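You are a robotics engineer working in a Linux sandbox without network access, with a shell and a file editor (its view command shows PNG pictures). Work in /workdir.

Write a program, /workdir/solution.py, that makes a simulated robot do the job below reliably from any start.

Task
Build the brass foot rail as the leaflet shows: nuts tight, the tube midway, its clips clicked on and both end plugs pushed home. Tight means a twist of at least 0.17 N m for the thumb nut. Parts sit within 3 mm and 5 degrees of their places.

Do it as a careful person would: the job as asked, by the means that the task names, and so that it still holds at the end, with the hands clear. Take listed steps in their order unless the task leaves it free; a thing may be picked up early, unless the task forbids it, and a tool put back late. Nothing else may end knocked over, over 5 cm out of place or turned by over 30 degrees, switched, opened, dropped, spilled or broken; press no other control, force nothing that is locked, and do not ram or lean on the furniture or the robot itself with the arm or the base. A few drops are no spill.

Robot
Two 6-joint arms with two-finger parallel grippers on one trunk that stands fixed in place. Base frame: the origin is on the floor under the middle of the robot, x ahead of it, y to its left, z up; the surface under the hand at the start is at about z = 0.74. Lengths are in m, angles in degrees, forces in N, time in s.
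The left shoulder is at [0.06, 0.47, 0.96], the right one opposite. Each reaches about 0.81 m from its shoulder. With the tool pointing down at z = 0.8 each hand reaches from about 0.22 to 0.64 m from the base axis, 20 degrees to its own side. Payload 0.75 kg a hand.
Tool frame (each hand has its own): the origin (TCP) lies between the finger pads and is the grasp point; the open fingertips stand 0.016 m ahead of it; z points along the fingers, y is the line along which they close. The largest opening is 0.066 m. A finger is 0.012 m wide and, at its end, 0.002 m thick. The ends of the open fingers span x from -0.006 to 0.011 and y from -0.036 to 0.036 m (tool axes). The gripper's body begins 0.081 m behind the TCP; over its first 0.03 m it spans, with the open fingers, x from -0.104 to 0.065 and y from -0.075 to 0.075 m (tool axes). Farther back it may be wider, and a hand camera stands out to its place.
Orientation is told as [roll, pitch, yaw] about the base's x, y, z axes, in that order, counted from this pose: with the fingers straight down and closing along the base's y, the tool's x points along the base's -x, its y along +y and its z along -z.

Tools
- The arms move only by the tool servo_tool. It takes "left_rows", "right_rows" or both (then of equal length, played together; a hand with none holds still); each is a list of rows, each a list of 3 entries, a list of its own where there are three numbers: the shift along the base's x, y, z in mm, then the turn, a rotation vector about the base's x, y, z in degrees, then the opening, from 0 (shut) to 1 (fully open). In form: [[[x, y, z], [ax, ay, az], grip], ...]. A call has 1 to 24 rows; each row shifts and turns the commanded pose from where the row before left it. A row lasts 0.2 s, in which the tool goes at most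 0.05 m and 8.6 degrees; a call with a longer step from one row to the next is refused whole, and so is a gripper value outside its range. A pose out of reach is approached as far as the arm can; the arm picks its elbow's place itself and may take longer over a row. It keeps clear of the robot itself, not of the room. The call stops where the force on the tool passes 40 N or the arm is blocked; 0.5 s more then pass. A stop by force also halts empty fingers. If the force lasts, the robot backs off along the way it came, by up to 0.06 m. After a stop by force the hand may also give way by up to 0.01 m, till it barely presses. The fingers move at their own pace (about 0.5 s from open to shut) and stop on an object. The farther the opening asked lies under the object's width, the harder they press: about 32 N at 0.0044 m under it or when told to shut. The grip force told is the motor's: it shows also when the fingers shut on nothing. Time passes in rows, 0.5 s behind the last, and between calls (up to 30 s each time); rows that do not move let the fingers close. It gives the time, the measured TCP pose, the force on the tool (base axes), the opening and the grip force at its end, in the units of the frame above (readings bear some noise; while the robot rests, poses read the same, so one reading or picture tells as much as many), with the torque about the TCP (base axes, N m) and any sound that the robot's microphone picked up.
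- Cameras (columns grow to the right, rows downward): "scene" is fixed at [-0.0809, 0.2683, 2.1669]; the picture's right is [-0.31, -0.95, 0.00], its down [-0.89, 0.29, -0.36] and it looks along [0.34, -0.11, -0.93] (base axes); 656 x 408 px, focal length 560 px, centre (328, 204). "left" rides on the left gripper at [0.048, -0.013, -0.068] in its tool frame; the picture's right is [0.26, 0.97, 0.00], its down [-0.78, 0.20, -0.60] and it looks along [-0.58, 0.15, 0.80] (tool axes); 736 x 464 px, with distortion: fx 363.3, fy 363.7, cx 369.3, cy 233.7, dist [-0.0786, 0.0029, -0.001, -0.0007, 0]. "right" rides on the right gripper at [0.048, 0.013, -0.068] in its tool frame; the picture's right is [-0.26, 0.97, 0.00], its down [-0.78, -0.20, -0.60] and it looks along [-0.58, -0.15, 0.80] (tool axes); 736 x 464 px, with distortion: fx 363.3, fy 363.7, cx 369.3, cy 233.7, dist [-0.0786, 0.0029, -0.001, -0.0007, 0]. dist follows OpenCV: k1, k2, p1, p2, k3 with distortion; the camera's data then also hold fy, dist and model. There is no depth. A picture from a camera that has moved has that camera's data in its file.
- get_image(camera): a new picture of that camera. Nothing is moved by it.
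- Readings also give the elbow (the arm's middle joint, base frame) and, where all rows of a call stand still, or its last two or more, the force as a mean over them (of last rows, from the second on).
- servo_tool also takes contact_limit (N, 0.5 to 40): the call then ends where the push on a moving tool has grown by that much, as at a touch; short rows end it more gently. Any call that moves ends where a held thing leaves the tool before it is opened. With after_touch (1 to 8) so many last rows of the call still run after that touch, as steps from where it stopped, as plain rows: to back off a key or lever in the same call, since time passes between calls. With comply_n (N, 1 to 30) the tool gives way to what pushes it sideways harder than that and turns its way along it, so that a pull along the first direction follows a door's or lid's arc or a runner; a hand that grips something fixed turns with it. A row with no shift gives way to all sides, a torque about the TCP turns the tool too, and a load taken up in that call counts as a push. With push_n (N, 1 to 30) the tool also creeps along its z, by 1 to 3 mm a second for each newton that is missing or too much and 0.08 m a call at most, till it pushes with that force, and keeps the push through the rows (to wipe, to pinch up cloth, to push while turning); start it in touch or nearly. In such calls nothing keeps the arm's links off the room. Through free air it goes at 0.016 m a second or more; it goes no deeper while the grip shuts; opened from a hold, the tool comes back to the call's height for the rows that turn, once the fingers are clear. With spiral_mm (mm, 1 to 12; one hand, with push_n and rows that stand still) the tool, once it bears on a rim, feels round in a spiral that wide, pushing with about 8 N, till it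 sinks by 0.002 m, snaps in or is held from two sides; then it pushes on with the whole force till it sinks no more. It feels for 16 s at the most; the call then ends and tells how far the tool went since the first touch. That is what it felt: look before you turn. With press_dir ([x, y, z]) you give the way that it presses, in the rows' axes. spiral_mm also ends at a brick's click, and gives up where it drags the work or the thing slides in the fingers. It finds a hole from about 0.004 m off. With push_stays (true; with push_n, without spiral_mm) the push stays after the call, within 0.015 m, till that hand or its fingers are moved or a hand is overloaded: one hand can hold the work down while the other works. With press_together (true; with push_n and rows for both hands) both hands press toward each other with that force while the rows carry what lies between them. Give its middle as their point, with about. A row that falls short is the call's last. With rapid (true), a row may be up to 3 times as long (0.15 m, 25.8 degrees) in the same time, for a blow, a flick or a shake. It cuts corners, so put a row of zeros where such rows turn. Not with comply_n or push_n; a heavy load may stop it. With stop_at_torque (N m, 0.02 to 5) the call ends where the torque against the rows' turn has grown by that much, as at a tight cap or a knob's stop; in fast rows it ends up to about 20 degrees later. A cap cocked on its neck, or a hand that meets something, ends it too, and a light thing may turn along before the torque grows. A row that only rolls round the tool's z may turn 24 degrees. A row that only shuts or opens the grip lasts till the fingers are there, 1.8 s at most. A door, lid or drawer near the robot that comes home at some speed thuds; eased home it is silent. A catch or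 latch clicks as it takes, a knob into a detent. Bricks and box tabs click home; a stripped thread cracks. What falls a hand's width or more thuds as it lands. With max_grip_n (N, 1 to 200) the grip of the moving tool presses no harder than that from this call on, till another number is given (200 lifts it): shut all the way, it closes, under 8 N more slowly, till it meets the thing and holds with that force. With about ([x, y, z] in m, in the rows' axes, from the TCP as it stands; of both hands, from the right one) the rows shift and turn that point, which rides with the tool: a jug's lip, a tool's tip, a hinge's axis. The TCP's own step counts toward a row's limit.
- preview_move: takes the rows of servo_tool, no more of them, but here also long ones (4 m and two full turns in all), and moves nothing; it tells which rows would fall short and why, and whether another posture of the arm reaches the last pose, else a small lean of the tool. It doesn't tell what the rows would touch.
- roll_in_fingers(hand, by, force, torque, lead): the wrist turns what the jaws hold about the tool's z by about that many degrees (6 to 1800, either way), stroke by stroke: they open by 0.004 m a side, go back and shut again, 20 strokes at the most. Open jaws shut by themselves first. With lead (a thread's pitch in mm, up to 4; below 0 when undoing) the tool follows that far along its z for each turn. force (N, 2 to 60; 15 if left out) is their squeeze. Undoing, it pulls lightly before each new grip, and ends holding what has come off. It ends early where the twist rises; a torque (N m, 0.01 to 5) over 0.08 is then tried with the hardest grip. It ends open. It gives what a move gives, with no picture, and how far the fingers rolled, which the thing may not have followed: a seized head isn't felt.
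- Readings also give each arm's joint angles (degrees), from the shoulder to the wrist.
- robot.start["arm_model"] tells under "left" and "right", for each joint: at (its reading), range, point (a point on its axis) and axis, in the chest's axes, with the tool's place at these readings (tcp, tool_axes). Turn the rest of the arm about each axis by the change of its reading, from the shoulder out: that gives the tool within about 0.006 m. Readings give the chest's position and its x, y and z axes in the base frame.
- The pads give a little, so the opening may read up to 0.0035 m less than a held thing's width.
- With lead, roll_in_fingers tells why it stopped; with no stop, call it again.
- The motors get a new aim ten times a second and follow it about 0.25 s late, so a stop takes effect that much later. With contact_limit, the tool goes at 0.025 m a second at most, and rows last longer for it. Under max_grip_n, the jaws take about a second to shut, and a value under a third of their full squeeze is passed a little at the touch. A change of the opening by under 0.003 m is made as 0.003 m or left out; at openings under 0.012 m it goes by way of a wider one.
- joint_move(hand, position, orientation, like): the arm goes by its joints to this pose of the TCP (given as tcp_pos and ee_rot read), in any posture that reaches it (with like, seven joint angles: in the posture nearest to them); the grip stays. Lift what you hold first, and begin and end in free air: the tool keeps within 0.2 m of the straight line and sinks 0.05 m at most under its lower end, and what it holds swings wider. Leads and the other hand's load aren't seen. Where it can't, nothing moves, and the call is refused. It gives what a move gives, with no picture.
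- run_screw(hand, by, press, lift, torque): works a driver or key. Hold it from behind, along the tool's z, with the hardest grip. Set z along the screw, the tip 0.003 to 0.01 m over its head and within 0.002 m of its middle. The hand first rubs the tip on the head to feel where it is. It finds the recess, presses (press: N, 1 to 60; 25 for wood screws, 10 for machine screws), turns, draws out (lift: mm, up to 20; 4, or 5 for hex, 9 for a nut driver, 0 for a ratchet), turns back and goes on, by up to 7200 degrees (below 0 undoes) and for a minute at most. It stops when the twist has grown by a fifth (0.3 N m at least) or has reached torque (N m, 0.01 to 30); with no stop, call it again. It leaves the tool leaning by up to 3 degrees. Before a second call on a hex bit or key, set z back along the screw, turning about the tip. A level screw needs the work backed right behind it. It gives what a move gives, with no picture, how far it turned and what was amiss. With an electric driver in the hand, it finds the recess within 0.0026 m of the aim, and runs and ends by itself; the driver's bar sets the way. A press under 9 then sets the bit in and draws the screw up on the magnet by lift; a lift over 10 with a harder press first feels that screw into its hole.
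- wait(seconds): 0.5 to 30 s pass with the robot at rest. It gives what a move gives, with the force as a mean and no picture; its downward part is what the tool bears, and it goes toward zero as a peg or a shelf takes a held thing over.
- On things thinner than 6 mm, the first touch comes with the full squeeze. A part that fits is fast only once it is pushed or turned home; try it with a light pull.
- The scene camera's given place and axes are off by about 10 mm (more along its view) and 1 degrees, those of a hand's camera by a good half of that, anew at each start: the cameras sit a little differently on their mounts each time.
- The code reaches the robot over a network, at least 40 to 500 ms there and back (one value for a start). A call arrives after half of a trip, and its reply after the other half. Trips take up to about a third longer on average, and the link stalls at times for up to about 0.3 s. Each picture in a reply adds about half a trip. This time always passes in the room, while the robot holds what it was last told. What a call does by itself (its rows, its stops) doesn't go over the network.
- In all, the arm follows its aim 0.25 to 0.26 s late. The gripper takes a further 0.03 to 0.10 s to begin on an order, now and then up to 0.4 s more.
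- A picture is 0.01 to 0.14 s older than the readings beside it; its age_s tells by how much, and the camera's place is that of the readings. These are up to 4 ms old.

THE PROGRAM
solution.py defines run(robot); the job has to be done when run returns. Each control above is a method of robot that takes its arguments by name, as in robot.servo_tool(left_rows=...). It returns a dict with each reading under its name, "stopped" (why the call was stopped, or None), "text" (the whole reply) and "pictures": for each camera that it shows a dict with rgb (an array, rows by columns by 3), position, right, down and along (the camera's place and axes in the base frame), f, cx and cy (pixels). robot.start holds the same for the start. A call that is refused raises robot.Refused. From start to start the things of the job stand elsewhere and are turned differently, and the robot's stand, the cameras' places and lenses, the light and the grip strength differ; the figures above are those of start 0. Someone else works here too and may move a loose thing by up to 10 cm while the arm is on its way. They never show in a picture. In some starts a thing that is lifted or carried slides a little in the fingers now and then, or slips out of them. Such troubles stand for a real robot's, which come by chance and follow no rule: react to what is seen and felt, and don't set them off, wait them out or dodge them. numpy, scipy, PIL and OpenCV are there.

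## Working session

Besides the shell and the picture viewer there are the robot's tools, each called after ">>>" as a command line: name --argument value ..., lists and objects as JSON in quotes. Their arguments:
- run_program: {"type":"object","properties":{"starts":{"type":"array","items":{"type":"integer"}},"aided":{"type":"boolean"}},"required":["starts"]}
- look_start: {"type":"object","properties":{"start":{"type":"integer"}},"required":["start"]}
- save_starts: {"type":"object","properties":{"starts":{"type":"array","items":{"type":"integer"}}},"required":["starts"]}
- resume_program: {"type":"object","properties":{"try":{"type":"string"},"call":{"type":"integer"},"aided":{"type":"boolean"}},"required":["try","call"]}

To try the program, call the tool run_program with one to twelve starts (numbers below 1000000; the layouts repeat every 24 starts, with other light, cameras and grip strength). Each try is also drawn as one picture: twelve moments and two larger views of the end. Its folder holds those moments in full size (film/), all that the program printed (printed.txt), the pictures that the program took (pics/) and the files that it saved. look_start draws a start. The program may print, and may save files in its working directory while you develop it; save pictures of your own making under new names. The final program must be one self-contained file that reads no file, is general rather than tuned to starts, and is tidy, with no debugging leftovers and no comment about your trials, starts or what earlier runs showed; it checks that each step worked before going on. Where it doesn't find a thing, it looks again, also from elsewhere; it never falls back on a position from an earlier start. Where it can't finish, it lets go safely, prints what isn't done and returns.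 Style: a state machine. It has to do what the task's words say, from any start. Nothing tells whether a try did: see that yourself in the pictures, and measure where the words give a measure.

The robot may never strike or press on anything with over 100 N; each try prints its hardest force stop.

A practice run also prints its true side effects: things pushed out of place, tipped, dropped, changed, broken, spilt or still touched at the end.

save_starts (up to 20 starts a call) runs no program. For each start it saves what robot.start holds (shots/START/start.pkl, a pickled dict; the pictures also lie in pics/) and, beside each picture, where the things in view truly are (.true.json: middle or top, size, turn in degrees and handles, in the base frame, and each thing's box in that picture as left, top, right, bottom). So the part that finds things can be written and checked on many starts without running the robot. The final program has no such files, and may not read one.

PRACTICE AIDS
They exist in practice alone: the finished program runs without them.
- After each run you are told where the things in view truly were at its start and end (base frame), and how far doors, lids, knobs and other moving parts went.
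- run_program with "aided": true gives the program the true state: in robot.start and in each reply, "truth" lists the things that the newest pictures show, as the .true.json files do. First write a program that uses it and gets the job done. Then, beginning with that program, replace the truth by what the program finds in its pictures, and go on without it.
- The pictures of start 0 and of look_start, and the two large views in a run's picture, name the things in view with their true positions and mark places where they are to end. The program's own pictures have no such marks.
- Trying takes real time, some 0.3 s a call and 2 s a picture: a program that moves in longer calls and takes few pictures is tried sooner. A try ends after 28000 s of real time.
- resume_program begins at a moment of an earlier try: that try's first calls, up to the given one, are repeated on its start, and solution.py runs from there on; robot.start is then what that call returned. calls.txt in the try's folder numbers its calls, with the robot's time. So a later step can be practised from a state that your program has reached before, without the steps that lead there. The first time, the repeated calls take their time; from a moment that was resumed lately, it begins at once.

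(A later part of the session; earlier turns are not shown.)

```bash
cd /workdir && cat src/52_survey.py src/55_plan.py
```

```text
# ---------------------------------------------------------------- surveying the table

TIPS = {"block": [(90, 0, 0)], "bracket": [(79.4, 0, 0), (0, 135, 0), (180, 0, 0)], "nut": [(90, 0, 0)],
        "clip": [(0, 90, 0), (90, 0, 0), (180, 0, 0)], "plug": [(83, 0, 0), (180, 0, 0)]}


def view_of(rig, arm, x, y, distance, swing=0.0, z=TABLE_Z):
    """The tool's pose from which the hand's camera looks at a point, turned aside by swing degrees."""
    target, room, options = np.array([x, y, z]), rig.room(), []
    bearing = np.arctan2(*(target - arm.linkage.shoulder)[1::-1]) + arm.side * swing * DEG
    for lean in range(20, -41, -10):
        R = turn(EZ * bearing) @ TOOL_DOWN @ turn(EY * lean * DEG)
        T = pose(target - R @ (unit(arm.mount[:3, :3] @ [0, -0.25, 1]) * distance + arm.mount[:3, 3]), R)
        if min(room.body_gap(T), room.finger_gap(T, arm.OPENING)) > 0.015:
            options.append((strain(arm, T) + ((lean - 20) / 40) ** 2, T))
    cost, T = min(options, key=lambda option: option[0], default=(np.inf, None))
    return T if cost < np.inf else None


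def calibrate_cameras(rig):
    """Measures, by the open fingers, how each camera sits on its hand."""
    waiting = list(rig.arms)
    for x, y, swing, least in ((0.42, 0.42, 0, 0.6), (0.52, 0.38, 40, 0.6), (0.42, 0.34, -30, 0.55), (0.45, 0.45, 15, 0.4)):
        rig.travel({arm: view_of(rig, arm, x, arm.side * y, 0.35, swing) for arm in waiting}, Arm.OPENING)
        for arm in list(waiting):
            arm.camera.put(arm.mount, arm.MOUNT_SPREAD, arm)
            shares = rig.measure(rig.picture(arm), arm.fingers, 0)
            log('fingers', arm.name, np.round(list(shares.values()), 2), rig.model.x[arm.camera.index] / U)
            if np.mean(list(shares.values())) > least:
                waiting.remove(arm)
        if not waiting:
            return
    raise Trouble("a hand's camera does not show its fingers")


def find_from_above(rig, kinds):
    """Finds big things in the scene camera's picture; gives those found, by kind."""
    picture = rig.picture()
    colours = picture.material * np.float32(1 / 255)
    robot = cv2.morphologyEx(((colours[STEEL] > 0.5) & (colours[PAPER] < 0.3)).astype(np.float32), cv2.MORPH_OPEN, patch(9))
    table = cv2.dilate(Expected(picture, []).bare, patch(11)) * (1 - robot)
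    reach = 0.25 * picture.focal[0] / norm(picture.camera.p - [0.5, 0, TABLE_Z])
    looks = {"board": (0.52, 0, colours[WALNUT] * (1 - colours[STEEL]), table, [0.1, 0.02, 0.02]),
             "tube": (0.42, 0.012, colours[BRASS], table, [6, 0.2, 0]),
             "leaflet": (0.75, 0, cv2.morphologyEx(colours[PAPER], cv2.MORPH_CLOSE, patch(15)), 1 - robot, [2, 1, 1])}
    found = {}
    for kind in kinds:
        x, rise, evidence, seen, spread = looks[kind]
        rest = lying(kind, rise=rise)
        pixel = picture.project(carry(inv(picture.camera.T), [carry(rest, SHAPES[kind].middle) + EX * x]))[0]
        score, T = match_shape(picture, SHAPES[kind], rest, np.arange(45, 136, 3) * DEG, pixel, reach, evidence, seen)
        if score > 0.5:
            found[kind] = Part(rig.model, kind)
            found[kind].put(T, [60, 60, *spread, 4])
            (rig.obstacles if kind == "leaflet" else rig.parts).append(found[kind])
    if "board" in found:
        rig.board = found["board"]
    shares = rig.measure(picture, list({rig.board, *found.values()} - {None}), 0.1)
    log('from above', [(p.kind, round(v, 2)) for p, v in shares.items()])
    return found


def observe(rig, picture):
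    """Measures the loose parts in a hand's picture, forgets those gone and adds new ones; gives the known ones' shares."""
    arm = picture.camera.parent
    expected = Expected(picture, rig.in_sight(arm))
    shown = [part for part in rig.loose() if expected.in_view(part.shape, part.T) > 0.3]
    shares = rig.measure(picture, [rig.board] + [body for body in rig.obstacles if body.kind == "leaflet"] + shown, 0.25)
    expected = Expected(picture, rig.in_sight(arm))
    for part in shown:
        in_view = expected.in_view(part.shape, part.T)
        part.merit = min(part.merit + in_view * (shares[part] - 0.4), 0.6)
        if part.merit < 0 or in_view > 0.7 and expected.presence(part) < 0.4:
            log('  gone', part.kind, part.p, round(shares[part], 2), expected.presence(part))
            shares[part] = 0.0
            rig.forget(part)
    expected = Expected(picture, rig.in_sight(arm))
    tips = [(kind, tip) for kind in TIPS for tip in [(0, 0, 0)] + TIPS[kind] * (kind in rig.dropped)]
    for score, kind, T in sightings(picture, expected, tips):
        shape = SHAPES[kind]
        in_view = expected.in_view(shape, T)
        if score < 0.6 or in_view < 0.4 or score + in_view < 1.2 or Room(rig.parts).gap_to(carry(T, shape.hull), False) < -4 * MM:
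            continue
        part, upright = Part(rig.model, kind), T[2, 2] > 0.9
        part.put(T, [8, 8, 0.1, 0.05, 0.05, 0 if kind in ROUND else 8] if upright else [8, 8, 1, 4, 4, 8])
        rig.parts.append(part)
        part.merit = rig.measure(picture, [part], 0.4)[part] - 0.4
        log('  new', kind, round(score, 2), round(part.merit + .4, 2), part.p * 1e3, 'up' if upright else T[2, :3])
        if part.merit < 0:
            rig.forget(part)
    return shares


def look_from(rig, views):
    """Observes the table by each arm that can take its view, given as (x, y, distance, swing)."""
    poses = {arm: view_of(rig, arm, *view) for arm, view in views.items()}
    poses = {arm: T for arm, T in poses.items() if T is not None}
    if poses:
        rig.travel({arm: poses.get(arm, park_pose(arm)) for arm in rig.arms}, Arm.OPENING)
    for arm in poses:
        observe(rig, rig.picture(arm))


def survey(rig):
    """Looks over the board and both sides of the table, which also shows how the arms truly stand."""
    x, y = rig.board.p[:2]
    for ahead, aside, distance, swing in ((0, 0.13, 0.35, 0), (0, 0.22, 0.28, -50), (0, 0.2, 0.28, 75), (-0.2, 0.14, 0.35, -20)):
        look_from(rig, {arm: (x + ahead, y + arm.side * aside, distance, swing) for arm in rig.arms})
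    for x, y, swing in ((0.38, 0.43, 0), (0.58, 0.4, 40)):
        look_from(rig, {arm: (x, arm.side * y, 0.35, swing) for arm in rig.arms})


def missing(rig):
    return [kind for kind, count in KIT.items() if sum(part.kind == kind for part in rig.parts) < count]


def search(rig):
    """Looks round where a part was last seen, then all over the table, for as long as small parts are missing."""
    views, near = [], rig.last_seen
    if near is not None:
        arms = sorted(rig.arms, key=lambda arm: norm(near - arm.linkage.shoulder))
        views += [{arms[i]: (*near[:2], distance, swing)}
                  for i, distance, swing in ((0, 0.3, 0), (0, 0.3, 60), (0, 0.3, -60), (1, 0.35, 0), (0, 0.2, 20))]
    for swing in (-35, 50):
        views += [{arm: (x, arm.side * y, 0.29, swing) for arm in rig.arms}
                  for x, y in ((0.66, 0.32), (0.6, 0.52), (0.36, 0.52), (0.34, 0.3), (0.5, 0.3))]
        views += [{arm: (x, arm.side * 0.06, 0.29, swing)} for arm in rig.arms for x in (0.33, 0.6)]
    for view in views:
        if set(missing(rig)) <= {"tube"}:
            return
        log('search', missing(rig))
        look_from(rig, view)


def park_pose(arm):
    return pose((0.26, arm.side * 0.44, 1.04), turn(EZ * arm.side * 20 * DEG) @ TOOL_DOWN)


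def park(rig, *arms):
    """Takes arms to their own sides of the table."""
    goals = {arm: park_pose(arm) for arm in arms if norm(arm.p - park_pose(arm)[:3, 3]) > 0.03}
    if goals:
        rig.travel(goals, rest=0)


# ---------------------------------------------------------------- choosing grasps

class Hold:
    """A way to hold a part: the pads' place on it, the line of closing, and the tool's lean about that line."""

    def __init__(self, point, closing, width, lean, cost=0.0, beyond=0.0):
        R = np.c_[np.cross(closing, -EZ), closing, -EZ] @ turn(EY * lean * DEG)
        self.tool = pose(np.array(point) * MM - R @ (PAD + EZ * beyond * MM), R)
        self.lean, self.width = lean, width * MM
        self.opening = min(self.width + 0.016, Arm.OPENING)
        self.cost = cost + min((lean / 45) ** 2, 2)


def holds_for(kind, upright=True):
    leans = [0] + [s * a for a in (12, 24, 33, 40, 46, 51) + (() if upright else (60, 75, 90, 105, 120, 135)) for s in BOTH]
    spots = {"block": [((x, 0, 10), EY, 50, abs(x) / 40, 0) for x in (0, 20, -20, 40, -40)],
             "bracket": [((0, 0, 30.5), EX, 23.6, 0, 0)],
             "clip": [((0, 0, 14), EY, 56, 0, 0), ((0, 0, 9.7), EX, 23.6, 0.5, 23.7)],
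             "plug": [((0, 0, 31), EY, 38, 0, 0)],
             "nut": [((0, 0, 8.5), EY, 21.6, 0, 0)]}[kind]
    return [Hold(point, closing, width, lean, cost, beyond) for point, closing, width, cost, beyond in spots for lean in leans]


def likenesses(kind):
    """The turns that leave a part looking as it was."""
    return [pose(R=turn(EZ * a * DEG)) for a in range(0, 360, 15 if kind in ROUND else 180)]


def backed(T, distance):
    return shifted(T, -T[:3, 2] * distance)


def crowding(room, poses, width, least=2 * MM, least_body=0.0):
    """A cost for the hand's nearness to things at these poses; infinite if it would touch."""
    fingers = min(room.finger_gap(T, width, table=False) for T in poses)
    body = min(room.body_gap(T) for T in poses)
    if fingers < least or body < least_body:
        return np.inf
    return 2 * max(1 - fingers / 0.008, 0) + max(1 - body / 0.012, 0)


def best_reach(arm, room, kind, T_part, hold, out=EZ * 0.04, opening=None):
    """The cheapest tool pose, and its cost, by which an arm holds a part at this pose and draws it out."""
    options, opening = [], opening or hold.opening
    for like in likenesses(kind):
        T = T_part @ like @ hold.tool
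        cost = strain(arm, T)
        if cost < np.inf and carry(T, FINGER_SKIN + FINGER_SIDE * opening / 2)[:, 2].min() > TABLE_Z - MM:
            options.append((cost + 0.3 * (strain(arm, shifted(T, out)) + strain(arm, backed(T, 0.055))), T))
    best = np.inf, None
    for cost, T in sorted(options, key=lambda option: option[0]):
        if cost >= best[0]:
            break
        cost += crowding(room, [T], opening)
        if cost < best[0]:
            cost += crowding(room, [backed(T, 0.012), backed(T, 0.025), backed(T, 0.05), shifted(T, out / 2)], opening) / 2
            best = min(best, (cost, T), key=lambda option: option[0])
    return best


class Place:
    """Where a part belongs. It goes in against its own z, meets its seat `clear` from home, and is let go `short` of it."""

    def __init__(self, rig, kind, home, clear=0.0, short=0.0, host=None):
        self.rig, self.kind, self.home, self.clear, self.short, self.host = rig, kind, home, clear, short, host
        self.part, self.finished = None, False

    @property
    def base(self):
        """What the part sits on, if that is there; else the board."""
        return self.host.part if self.host and self.host.part else self.rig.board

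    def at(self, out=0.0):
        """The part's pose that far from home."""
        base = self.base.T if self.base is self.rig.board else self.base.T @ inv(self.host.home)
        return base @ self.home @ pose(EZ * out)

    @property
    def axis(self):
        return self.at()[:3, 2]

    def reach(self, arm, room, hold):
        return best_reach(arm, room, self.kind, self.at(self.short), hold, self.axis * (self.clear - self.short + 0.02),
                          self.opening(hold))

    def opening(self, hold):
        return min(hold.opening, hold.width + (0.007 if self.kind == "nut" else 0.013))

    def miss(self, part):
        """How far a part is from home, along the place's axes, and by what angle it is off."""
        T = inv(self.at()) @ part.T
        return T[:3, 3], angle_between(T[:3, 2], EZ) if self.kind in ROUND else norm(turn_of(T[:3, :3]))


def lay_out(rig):
    """The places of all parts, in the leaflet's order."""
    blocks = [Place(rig, "block", pose((s * PAIR_X, 0, BLOCK_Z)), STUD_TOP - BLOCK_Z) for s in BOTH]
    brackets = [Place(rig, "bracket", pose((s * PAIR_X, 0, BRACKET_Z)), STUD_TOP - BRACKET_Z) for s in BOTH]
    nuts = [Place(rig, "nut", pose((x, 0, PLATE_Z)), STUD_TOP - PLATE_Z, THREAD_Z - PLATE_Z + MM) for x in STUD_X]
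    tube = Place(rig, "tube", pose((0, 0, AXIS_Z - TUBE_RADIUS)))
    clips = [Place(rig, "clip", pose((s * PAIR_X, 0, AXIS_Z - CLIP_AXIS)), CLIP_AXIS, 4 * MM, bracket)
             for s, bracket in zip(BOTH, brackets)]
    plugs = [Place(rig, "plug", pose((s * (TUBE_HALF - SPIGOT), 0, AXIS_Z), turn(EY * s * np.pi / 2)), SPIGOT, 8 * MM, tube)
             for s in BOTH]
    return blocks + brackets + nuts + [tube] + clips + plugs


class Leg:
    """One carry: the part, the arm, its hold, the tool's pose at the grasp, and where it is put down, if not fitted."""

    def __init__(self, cost, part, arm, hold, grasp=None, rest=None):
        self.cost, self.part, self.arm, self.hold, self.grasp, self.rest = cost, part, arm, hold, grasp, rest


def cheapest(legs, count=1):
    return sorted((leg for leg in legs if leg.cost < np.inf), key=lambda leg: leg.cost)[:count]


def grasps_of(rig, part, room, T_part=None, arms=None):
    """All ways to pick a part up, the cheapest first."""
    T_part, legs = part.T if T_part is None else T_part, []
    for arm, hold in itertools.product(arms or rig.arms, holds_for(part.kind, T_part[2, 2] > 0.9)):
        cost, T = best_reach(arm, room, part.kind, T_part, hold)
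        legs.append(Leg(cost + hold.cost, part, arm, hold, T))
    return cheapest(legs, len(legs))


def plan_leg(rig, place):
    """The next carry that brings some loose part toward a place, or None."""
    grasps = [leg for part in rig.loose(place.kind) for leg in grasps_of(rig, part, rig.room(part))]
    endings = {}

    def ending(arm, hold):
        key = arm, hold.tool.tobytes()
        if key not in endings:
            endings[key] = place.reach(arm, rig.room(), hold)[0] + hold.cost
        return endings[key]

    legs = cheapest(Leg(leg.cost + ending(leg.arm, leg.hold), leg.part, leg.arm, leg.hold, leg.grasp) for leg in grasps)
    if not legs or legs[0].cost > 6:
        takers = cheapest((Leg(ending(arm, hold), None, arm, hold) for arm in rig.arms for hold in holds_for(place.kind)), 60)
        for part in rig.loose(place.kind):
            legs += plan_relay(rig, [leg for leg in grasps if leg.part is part], takers, rig.room(part), 0.0115)
    return (cheapest(legs) or [None])[0]


def plan_relay(rig, grasps, takers, later_room, margin):
    """The best carry, if any, that puts a part down where one of the takers can pick it up."""
    grasps = [leg for leg in grasps if abs(leg.hold.lean) < 55]
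    if not grasps or not takers:
        return []
    part, relays = grasps[0].part, []
    room = rig.room(part)

    def least(legs, room, rest):
        best = np.inf, None
        for leg in legs:
            if leg.cost < best[0]:
                best = min(best, (leg.cost + best_reach(leg.arm, room, part.kind, rest, leg.hold)[0], leg), key=lambda pair: pair[0])
        return best

    for rest in resting_places(rig, part, [room, later_room], margin, grasps[0].arm, takers[0].arm):
        cost, leg = least(grasps, room, rest)
        if leg is not None:
            relays += cheapest([Leg(3 + cost + least(takers, later_room, rest)[0], part, leg.arm, leg.hold, leg.grasp, rest)])
        if len(relays) >= 15:
            break
    return cheapest(relays)


def surely_table(rig, point):
    """Whether a point is well within the table top that surrounds the clamped board."""
    return bool((np.abs(point - rig.board.p)[:2] < (0.265, 0.52)).all())


def footprint(part):
    return thin_out(part.shape.hull * [1, 1, 0], 4 * MM) + EZ * 0.012


def resting_places(rig, part, rooms, margin, giver, taker):
    """Free poses on the table or the board's middle, those first that both arms reach best."""
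    spots = [np.array([x, y, TABLE_Z]) for x in rig.board.p[0] + np.arange(-0.26, 0.1, 0.0125) for y in np.arange(-0.48, 0.49, 0.03)]
    spots = [spot for spot in spots if surely_table(rig, spot)] + [carry(rig.board.T, (0, y, BOARD_TOP)) for y in (-0.02, 0.02)]

    def awkwardness(spot):
        far = [norm((spot - arm.linkage.shoulder)[:2]) for arm in (giver, taker)]
        return sum(((d - 0.45) / 0.15) ** 2 for d in far) + 0.2 * norm(spot - part.p)

    points, count = footprint(part), 0
    for spot in sorted(spots, key=awkwardness):
        for yaw in (0,) if part.kind in ROUND else range(0, 180, 30):
            rest = flat_pose(*spot, yaw * DEG)
            if all(room.gap_to(carry(rest, points), table=False) > margin for room in rooms):
                count += 1
                yield rest
        if count > 250:
            return


def room_for(rig, places, part):
    """The room as it may be at a part's turn, when the places up to those of its kind are filled."""
    earlier = list(itertools.takewhile(lambda place: place.kind != part.kind, places))
    room = rig.room(part, *[other for place in earlier for other in rig.loose(place.kind)])
    room.bodies += [(SHAPES[place.kind], inv(place.at())) for place in places if place in earlier or place.kind == part.kind]
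    return room


# ---------------------------------------------------------------- drawing parts nearer

FINGERTIP = np.array([[-1, 0, 16], [9, 0, 16]]) * MM
HOLES = {"nut": [(0, 0, 0.012)], "block": [(s * 0.05, 0, 0.0181) for s in BOTH], "bracket": [(s * 0.05, 0, 0.0047) for s in BOTH]}


class Drag:
    """Drawing a part over the table by the shut fingertips' corner, set in one of its holes."""

    def __init__(self, cost, part, arm, hole, poses, end):
        self.cost, self.part, self.arm, self.hole, self.poses, self.end = cost, part, arm, hole, poses, end


def best_hook(arm, room, point, stances, easiest=30):
    """Of some (swing, lean, flip) in degrees, the cheapest to set the fingertips' corner in a hole: cost, pose, stance."""
    bearing, best = np.arctan2(*(point - arm.linkage.shoulder)[1::-1]), (np.inf, None, None)
    for stance in stances:
        swing, lean, flip = np.array(stance) * DEG
        R = turn(EZ * (bearing + swing)) @ turn(-EY * lean) @ turn(EZ * flip) @ TOOL_DOWN
        corners = FINGERTIP @ R.T
        T = pose(point - EZ * 1.5 * MM - corners[corners[:, 2].argmin()], R)
        cost = strain(arm, T) + 0.3 * strain(arm, backed(T, 0.055)) + 0.2 * abs(lean - easiest * DEG) + 0.1 * abs(swing)
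        if cost < best[0]:
            best = min(best, (cost + crowding(room, [T], 0, 0.5 * MM), T, stance), key=lambda hook: hook[0])
    return best


def trailed(T, hole, step):
    """A part's pose after its hole is drawn on by a small step; the rest of it trails behind."""
    point = carry(T, hole)
    swing = np.cross(unit((point - T[:3, 3]) * [1, 1, 0]), step) / 0.08 * (hole[0] != 0)
    return pose(point + step, turn(swing)) @ pose(-point) @ T


def plan_drag(rig, part):
    """The best way to draw an upright part to where it can be picked up, or None."""
    room, points, drags = rig.room(part), footprint(part), []
    least_gap = min(room.gap_to(carry(part.T, points), False) - 2 * MM, 4 * MM)
    changes = np.array(list(itertools.product((0, -5, 5), (0, -3, 3), (0,))))
    for arm, hole in itertools.product(rig.arms, HOLES.get(part.kind, ()) if part.T[2, 2] > 0.9 else ()):
        first = best_hook(arm, room, carry(part.T, hole), itertools.product(range(-60, 61, 10), range(18, 50, 3), (0, 180)))
        for heading in yaw_of(rig.board.T) + np.arange(0, 360, 15) * DEG if first[0] < np.inf else ():
            T, hooks, step = part.T, [first], turn(EZ * heading) @ EX * 0.01
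            for count in range(1, 24):
                T = trailed(T, hole, step)
                if room.gap_to(carry(T, points), False) < least_gap or not surely_table(rig, T[:3, 3]):
                    break
                hooks.append(best_hook(arm, room, carry(T, hole), hooks[-1][2] + changes))
                cost = max(hook[0] for hook in hooks) + 0.1 * count
                if cost >= min([drag.cost for drag in drags] + [np.inf]):
                    break
                if count % 2 == 0:
                    drags += [Drag(cost + leg.cost, part, arm, hole, [hook[1] for hook in hooks], T)
                              for leg in grasps_of(rig, part, room, T, [arm])[:1]]
    return (cheapest(drags) or [None])[0]


def plan_clearing(rig, places):
    """A carry or a drag that brings a part out of where the rail would stand in the way of picking it up."""
    blocked = []
    for part in rig.loose():
        if part.kind != "tube":
            later = room_for(rig, places, part)
            cost = min([leg.cost for leg in grasps_of(rig, part, later)] + [np.inf])
            if cost > 4:
                grasps = grasps_of(rig, part, rig.room(part))
                blocked.append((grasps[0].cost if grasps else np.inf, cost, part, grasps, later))
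    for now, cost, part, grasps, later in sorted(blocked, key=lambda entry: entry[0]):
        drag = plan_drag(rig, part) if now > 5.5 else None
        if drag is not None and drag.cost < now + 2:
            return drag
        if now < cost - 1:
            takers = [Leg(hold.cost, None, grasps[0].arm, hold) for hold in holds_for(part.kind)]
            for leg in plan_relay(rig, grasps, cheapest(takers, 15), later, 0.029):
                return leg
    return None
```

```bash
cd /workdir && cat src/60_carry.py src/70_nuts.py
```

```text
# ---------------------------------------------------------------- picking up, putting down and fitting

def approach(rig, arm, part, T, opening):
    """Brings the hand before a loose part and looks again; gives the motion by which the part lies otherwise than thought."""
    before = part.T
    park(rig, rig.other(arm))
    rig.travel({arm: backed(T, 0.055)}, opening)
    rig.last_seen = part.p
    part.loosen([4, 4, 0, 0, 0, 0 if part.kind in ROUND else 5])
    share = observe(rig, rig.picture(arm)).get(part, 0)
    log('  approach', part.kind, arm.name, round(share, 2), gap(before, part.T) / U)
    if share < 0.3:
        if part in rig.parts:
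            rig.forget(part)
        raise Trouble(f"the {part.kind} is not where it was")
    motion = part.T @ inv(before)
    if strain(arm, motion @ T) + crowding(rig.room(part), [motion @ T], opening, -0.5 * MM, -4 * MM) == np.inf:
        raise Trouble(f"the hand has no room at the {part.kind}")
    return motion


def grasp(rig, leg):
    arm, hold, part = leg.arm, leg.hold, leg.part
    T = approach(rig, arm, part, leg.grasp, hold.opening) @ leg.grasp
    rig.glide(arm, backed(T, 0.022))
    rig.settle({arm: backed(T, 0.022)}, (1.5, 1.5, 2.5), tries=3)
    rig.glide(arm, shifted(T, EZ * 0.5 * MM))
    rig.settle({arm: shifted(T, EZ * 0.5 * MM)}, (1, 1, 1), tries=4)
    log('  at', gap(T, arm.T) / U)
    rig.set_grip(0, arm)
    log('  width', arm.width, gap(T, arm.T) / U)
    if abs(arm.width + 0.0015 - hold.width) > 0.005:
        rig.set_grip(hold.opening, arm)
        part.loosen([5, 5, 0, 0, 0, 0 if part.kind in ROUND else 8])
        raise Trouble(f"the fingers missed the {part.kind}")
    local = inv(T) @ part.T
    local[[0, 2], 3] = (inv(arm.T) @ part.T)[[0, 2], 3]
    part.put(local, [1.2, 0.5, 1.2, 1.5, 2.5, 1.0], arm)
    arm.held, arm.hold, arm.weight = part, hold, WEIGHT[part.kind]
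    rig.glide(arm, arm.true_at(rig.raised(arm, arm.q, 0.045, max(0.585, arm.linkage.stretch(arm.T)))), rest=2)
    check_hold(rig, arm)


def check_hold(rig, arm, references=()):
    """Measures how the part sits in the fingers, and how the hand stands to some fitted things; gives the picture."""
    part, picture = arm.held, rig.picture(arm)
    for spread in ([1.5, 0.2, 1.5, 0.7, 3, 0.7], [7, 0.5, 7, 2, 15, 2]):
        part.loosen(spread)
        before = part.local
        shares = rig.measure(picture, [part, *references], 0.25)
        log('  hold', [(p.kind, round(s, 2)) for p, s in shares.items()], gap(before, part.local) / U, 'width', arm.width)
        if shares[part] > 0.3:
            arm.hold.tool = inv(part.local)
            return picture
    raise Trouble(f"the {part.kind} can't be made out in the fingers")


def tool_for(arm, T_part):
    """The tool's pose that gives the held part this pose."""
    return T_part @ inv(arm.held.local)


def turn_frame(arm, T_part, T_tool):
    """Takes that likeness of the held part for its frame which has pose T_part when the tool is at T_tool."""
    part = arm.held
    if T_tool is None:
        raise Trouble(f"the {part.kind} is not held so that it can be set in place")
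    part.base = part.base @ min(likenesses(part.kind), key=lambda like: norm(gap(T_tool @ part.local @ like, T_part)[3:]))
    arm.hold.tool = inv(part.local)


def release(rig, arm, opening, T_part, spread, parent=None):
    """Opens the fingers and draws the hand back from the part, which is taken to lie at T_part."""
    part, arm.held, arm.weight = arm.held, None, 0.0
    part.put(T_part if parent is None else inv(parent.T) @ T_part, spread, parent)
    rig.last_seen = part.p
    rig.set_grip(opening, arm)
    rig.glide(arm, backed(arm.T, 0.055), rest=2)


def put_down(rig, arm, rest):
    part = arm.held
    turn_frame(arm, rest, best_reach(arm, rig.room(), part.kind, rest, arm.hold)[1])
    rig.travel({arm: shifted(tool_for(arm, rest), EZ * 0.03)})
    observe(rig, check_hold(rig, arm))
    if rig.room().gap_to(carry(rest, footprint(part)), table=False) < 2 * MM:
        raise Trouble(f"the spot for the {part.kind} is not free")
    rig.glide(arm, shifted(tool_for(arm, rest), EZ * 0.008))
    arm.weight = 0.0
    rig.glide(arm, tool_for(arm, rest), push=-1.5 * EZ, speed=0.15)
    log('  put down', gap(rest, part.T) / U)
    part.merit = 0.3
    release(rig, arm, arm.hold.opening, flat_pose(*part.p[:2], rest[2, 3], yaw_of(part.T)),
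            [3, 3, 0.1, 0.05, 0.05, 0 if part.kind in ROUND else 3])


def put_aside(rig, arm):
    """Sets a held part down on a free spot."""
    part, room = arm.held, rig.room()
    for rest in resting_places(rig, part, [room], 0.02, arm, arm):
        if best_reach(arm, room, part.kind, rest, arm.hold)[0] < 6:
            return put_down(rig, arm, rest)
    raise Trouble(f"there is no spot for the {part.kind}")


def draw_nearer(rig, drag):
    arm, part = drag.arm, drag.part
    hole = carry(part.T, drag.hole)
    shift = carry(approach(rig, arm, part, drag.poses[0], 0), hole) - hole
    poses = [shifted(T, shift) for T in drag.poses]
    rig.glide(arm, shifted(poses[0], EZ * 0.006))
    rig.settle({arm: shifted(poses[0], EZ * 0.006)}, (0.8, 0.8, 1.5), FINGERTIP.mean(0))
    rig.glide(arm, poses[0], push=-2 * EZ, speed=0.15)
    log('  hooked', gap(poses[0], arm.T) / U)
    rig.play(rig.lines({arm: poses[1:]}, pushes={arm: -2.5 * EZ}, rest=1), 0.12)
    log('  drawn', gap(poses[-1], arm.T) / U)
    part.put(shifted(drag.end, shift), [8, 8, 0.1, 0.05, 0.05, 0 if part.kind in ROUND else 10])
    rig.last_seen = part.p
    rig.dropped.add(part.kind)
    rig.glide(arm, shifted(arm.T, EZ * 0.012), rest=0)
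    rig.glide(arm, backed(arm.T, 0.06), rest=2)
    observe(rig, rig.picture(arm))


def line_up(rig, arm, place, out):
    """Holds the part that far before its place, and looks at both."""
    T = tool_for(arm, place.at(out))
    if strain(arm, T) == np.inf:
        raise Trouble(f"the {place.kind} has turned too far in the fingers")
    (rig.glide(arm, T, rest=2) if norm(arm.p - T[:3, 3]) < 0.025 else rig.travel({arm: T}))
    if place.kind == "plug":
        place.host.part.loosen([1.5, 0, 0, 0, 0, 0])
    check_hold(rig, arm, rig.fitted_near(place.at()[:3, 3]))


def fit(rig, arm, place):
    """Threads the held part onto its studs or into its seat and lets it go there."""
    part = arm.held
    turn_frame(arm, place.at(), place.reach(arm, rig.room(), arm.hold)[1])
    line_up(rig, arm, place, place.clear + 0.024)
    entered = max(place.clear - 0.008, place.short)
    slack = 0.6 + 0.9 * np.abs(place.axis)
    for x, y in ((0, 0), (0, 0), (0, 1), (0, -1), (1, 0), (-1, 0), (1, 1), (-1, -1), (1, -1), (-1, 1)):
        line_up(rig, arm, place, place.clear + 0.007)

        def tool_at(out):
            return tool_for(arm, place.at(out) @ pose((x * 1.1 * MM, y * 1.1 * MM, 0)))

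        ok = rig.settle({arm: tool_at(place.clear + 0.003)}, slack, part.local[:3, 3])
        log('  settled', ok, gap(place.at(), part.T) / U)
        rig.glide(arm, tool_at(entered), push=0 * EZ, speed=0.15, rest=2)
        log('  entered', gap(place.at(), part.T) / U)
        check_hold(rig, arm, rig.fitted_near(place.at()[:3, 3]))
        miss, angle = place.miss(part)
        log('  miss', miss / MM, angle / DEG, 'want', entered / MM)
        if miss[2] < (entered + place.clear) / 2 and norm(miss[:2]) < 3 * MM and angle < 5 * DEG:
            break
    else:
        rig.glide(arm, shifted(arm.T, place.axis * 0.03))
        raise Trouble(f"the {place.kind} does not go into its place")
    if place.kind != "plug":
        arm.weight = 0.0
    if entered > place.short:
        rig.glide(arm, tool_at(place.short), push=-place.axis * (place.kind != "plug"), speed=0.2, rest=2)
        log('  home', gap(place.at(), part.T) / U)
    place.part = part
    release(rig, arm, place.opening(arm.hold), place.at(place.short), [0.6, 0.6, 0.6, 0.3, 0.3, 0.3], place.base)
    check_place(rig, rig.picture(arm), place, place.short + 2.5 * MM)


def check_place(rig, picture, place, most):
    """Measures a fitted part; one that is not within `most` of home counts as loose again. Gives how far out it is."""
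    part = place.part
    part.loosen(np.r_[0.3 + 2.5 * np.abs(place.home[:3, 2]), [0.3] * 3])
    shares = rig.measure(picture, rig.fitted_near(part.p), 0.25)
    miss, angle = place.miss(part)
    log('  check', place.kind, [(p.kind, round(s, 2)) for p, s in shares.items()], miss / MM, angle / DEG)
    if shares[part] > 0.25 and miss[2] < most and norm(miss[:2]) < 3 * MM and angle < 5 * DEG:
        return miss[2]
    place.part, place.finished, rig.last_seen = None, False, part.p
    rig.dropped.add(place.kind)
    part.put(part.T, [3, 3, 4, 4, 4, 4])
    if rig.measure(picture, [part], 0.3)[part] < 0.3:
        rig.forget(part)
    raise Trouble(f"the {place.kind} is not in its place")



# ---------------------------------------------------------------- turning the nuts

STROKE_OPENING = 0.0275


class Stroke:
    """A clockwise turn of the hand about a stud, from one bearing to another."""

    def __init__(self, cost, arm, hold, first, last):
        self.cost, self.arm, self.hold, self.first, self.last = cost, arm, hold, first, last

    def poses(self, seat, pace):
        count = 2 + int((self.last - self.first) / pace)
        return [seat @ pose(R=turn(-EZ * a)) @ self.hold.tool for a in np.linspace(self.first, self.last, count)]


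def plan_stroke(rig, nut, seat):
    """The longest stroke, with room to spare, that an arm can make round a nut on its seat."""
    room, step = rig.room(nut), 3 * DEG
    best = Stroke(np.inf, None, None, 0, 0)
    for lean in sorted(range(-60, 61, 6), key=abs):
        if best.cost < 1 + (lean / 40) ** 2:
            break
        hold = Hold((0, 0, 9.2 + min(abs(lean), 30) / 15), EY, 21.6, lean)
        poses = [seat @ pose(R=turn(-EZ * i * step)) @ hold.tool for i in range(120)]
        for arm in rig.arms:
            costs, rolls = np.array([strain(arm, T) for T in poses]) / 2, np.zeros(120)
            for i in np.flatnonzero(costs < np.inf):
                upper = carry(poses[i], (FINGER_SKIN + FINGER_SIDE * STROKE_OPENING / 2)[FINGER_SKIN[:, 2] < 0])
                spare = min(room.gap_to(upper), room.body_gap(poses[i]) + 0.004)
                costs[i] += max(1 - spare / 0.004, 0) ** 2 * 4 if spare > -0.003 else np.inf
                rolls[i] = arm.joints_for(poses[i])[5]
            costs[np.abs(rolls - np.roll(rolls, 1)) > 4] = np.inf
            for count in range(4, 56):
                spans = costs[(np.arange(120)[:, None] + np.arange(count + 1)) % 120]
                total = 50 / count + 0.5 * (spans.mean(1) + spans.max(1)) + (lean / 40) ** 2
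                if total.min() < best.cost:
                    best = Stroke(total.min(), arm, hold, total.argmin() * step, (total.argmin() + count) * step)
    if best.arm is None:
        raise Trouble("no hand has room to turn the nut")
    return best


def turn_nut(rig, arm, poses, limit, fast):
    """Grips the nut and turns it through the poses till the twist reaches a limit, and lets go; gives the angle and whether it stopped."""
    rig.settle({arm: poses[0]}, (1.2, 1.2, 1.2), tries=3)
    start = arm.T
    course = [(arm.command, 0)] + rig.lines({arm: poses[1:]}, 0, {arm: -EZ}, rest=1, pace=17 * DEG)[arm]
    options = {"stop_at_torque": limit} if limit else {}
    stopped = rig.play({arm: course}, 1.0 if fast else 0.25, True, rapid=fast, **options)
    angle, width = norm(gap(start, arm.T)[3:]), arm.width
    log('    stroke', round(angle / DEG), 'of', round(norm(gap(poses[0], poses[-1])[3:]) / DEG), 'from', gap(poses[0], start) / U, 'w', width,
        'lag', (arm.command - arm.q)[3:] / DEG, 'M', arm.torque, 'end', (carry(arm.T, PAD) - carry(poses[0], PAD)) / MM)
    if not 0.016 < width < 0.026:
        rig.set_grip(STROKE_OPENING, arm)
        raise Trouble("the fingers missed the nut")
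    return angle, bool(stopped)


def turn_back(rig, arm, poses):
    """Opens the fingers a little and goes back to the first of the poses."""
    now = int(np.argmin([norm(gap(T, arm.T)[3:]) for T in poses]))
    opening = [(arm.command_for(arm.joints_for(poses[now])), STROKE_OPENING)] * 2
    back = rig.lines({arm: poses[max(now - 1, 0)::-1]}, STROKE_OPENING, rest=1, pace=17 * DEG)[arm]
    rig.play({arm: opening + back}, rapid=True)


def tighten(rig, place):
    """Runs a nut down its stud by strokes, with a look every few turns, and pulls it tight."""
    stroke = plan_stroke(rig, place.part, place.at())
    arm, limit, turned, firm = stroke.arm, 0.2, 0.0, 0
    log('stroke', arm.name, stroke.hold.lean, round(stroke.first / DEG), round(stroke.last / DEG), round(stroke.cost, 1))
    park(rig, rig.other(arm))
    while turned < 14 * 2 * np.pi and limit < 0.7:
        rig.travel({arm: backed(stroke.poses(place.at(), 1)[0], 0.045)}, STROKE_OPENING)
        height = check_place(rig, rig.picture(arm), place, place.short + 2.5 * MM)
        log('  height', round(height / MM, 1), 'turns', round(turned / 2 / np.pi, 2), 'firm', firm, 'limit', limit, truth_near(rig, 'nut', place.part.p))
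        if firm and height > 1.5 * MM:
            firm, limit = 0, limit + 0.05
        if firm >= 3:
            return
        poses = stroke.poses(place.at(max(height, 0) / 3), 16 * DEG)
        rig.glide(arm, backed(poses[0], 0.015))
        rig.glide(arm, poses[0])
        since, stopped = turned, False
        while not stopped and turned - since < 2.5 * 2 * np.pi:
            poses = stroke.poses(place.at(max(height - (turned - since) / (2 * np.pi) * MM, 0) / 3), 16 * DEG)
            angle, stopped = turn_nut(rig, arm, poses, limit + 0.08 * bool(firm), not firm)
            turned += angle
            firm = 0 if not stopped else firm + 1 if angle < 40 * DEG else 1
            if stopped:
                rig.set_grip(STROKE_OPENING, arm)
            else:
                turn_back(rig, arm, poses)
        rig.glide(arm, backed(arm.T, 0.03), rest=0)
    raise Trouble("the nut does not come tight")
```

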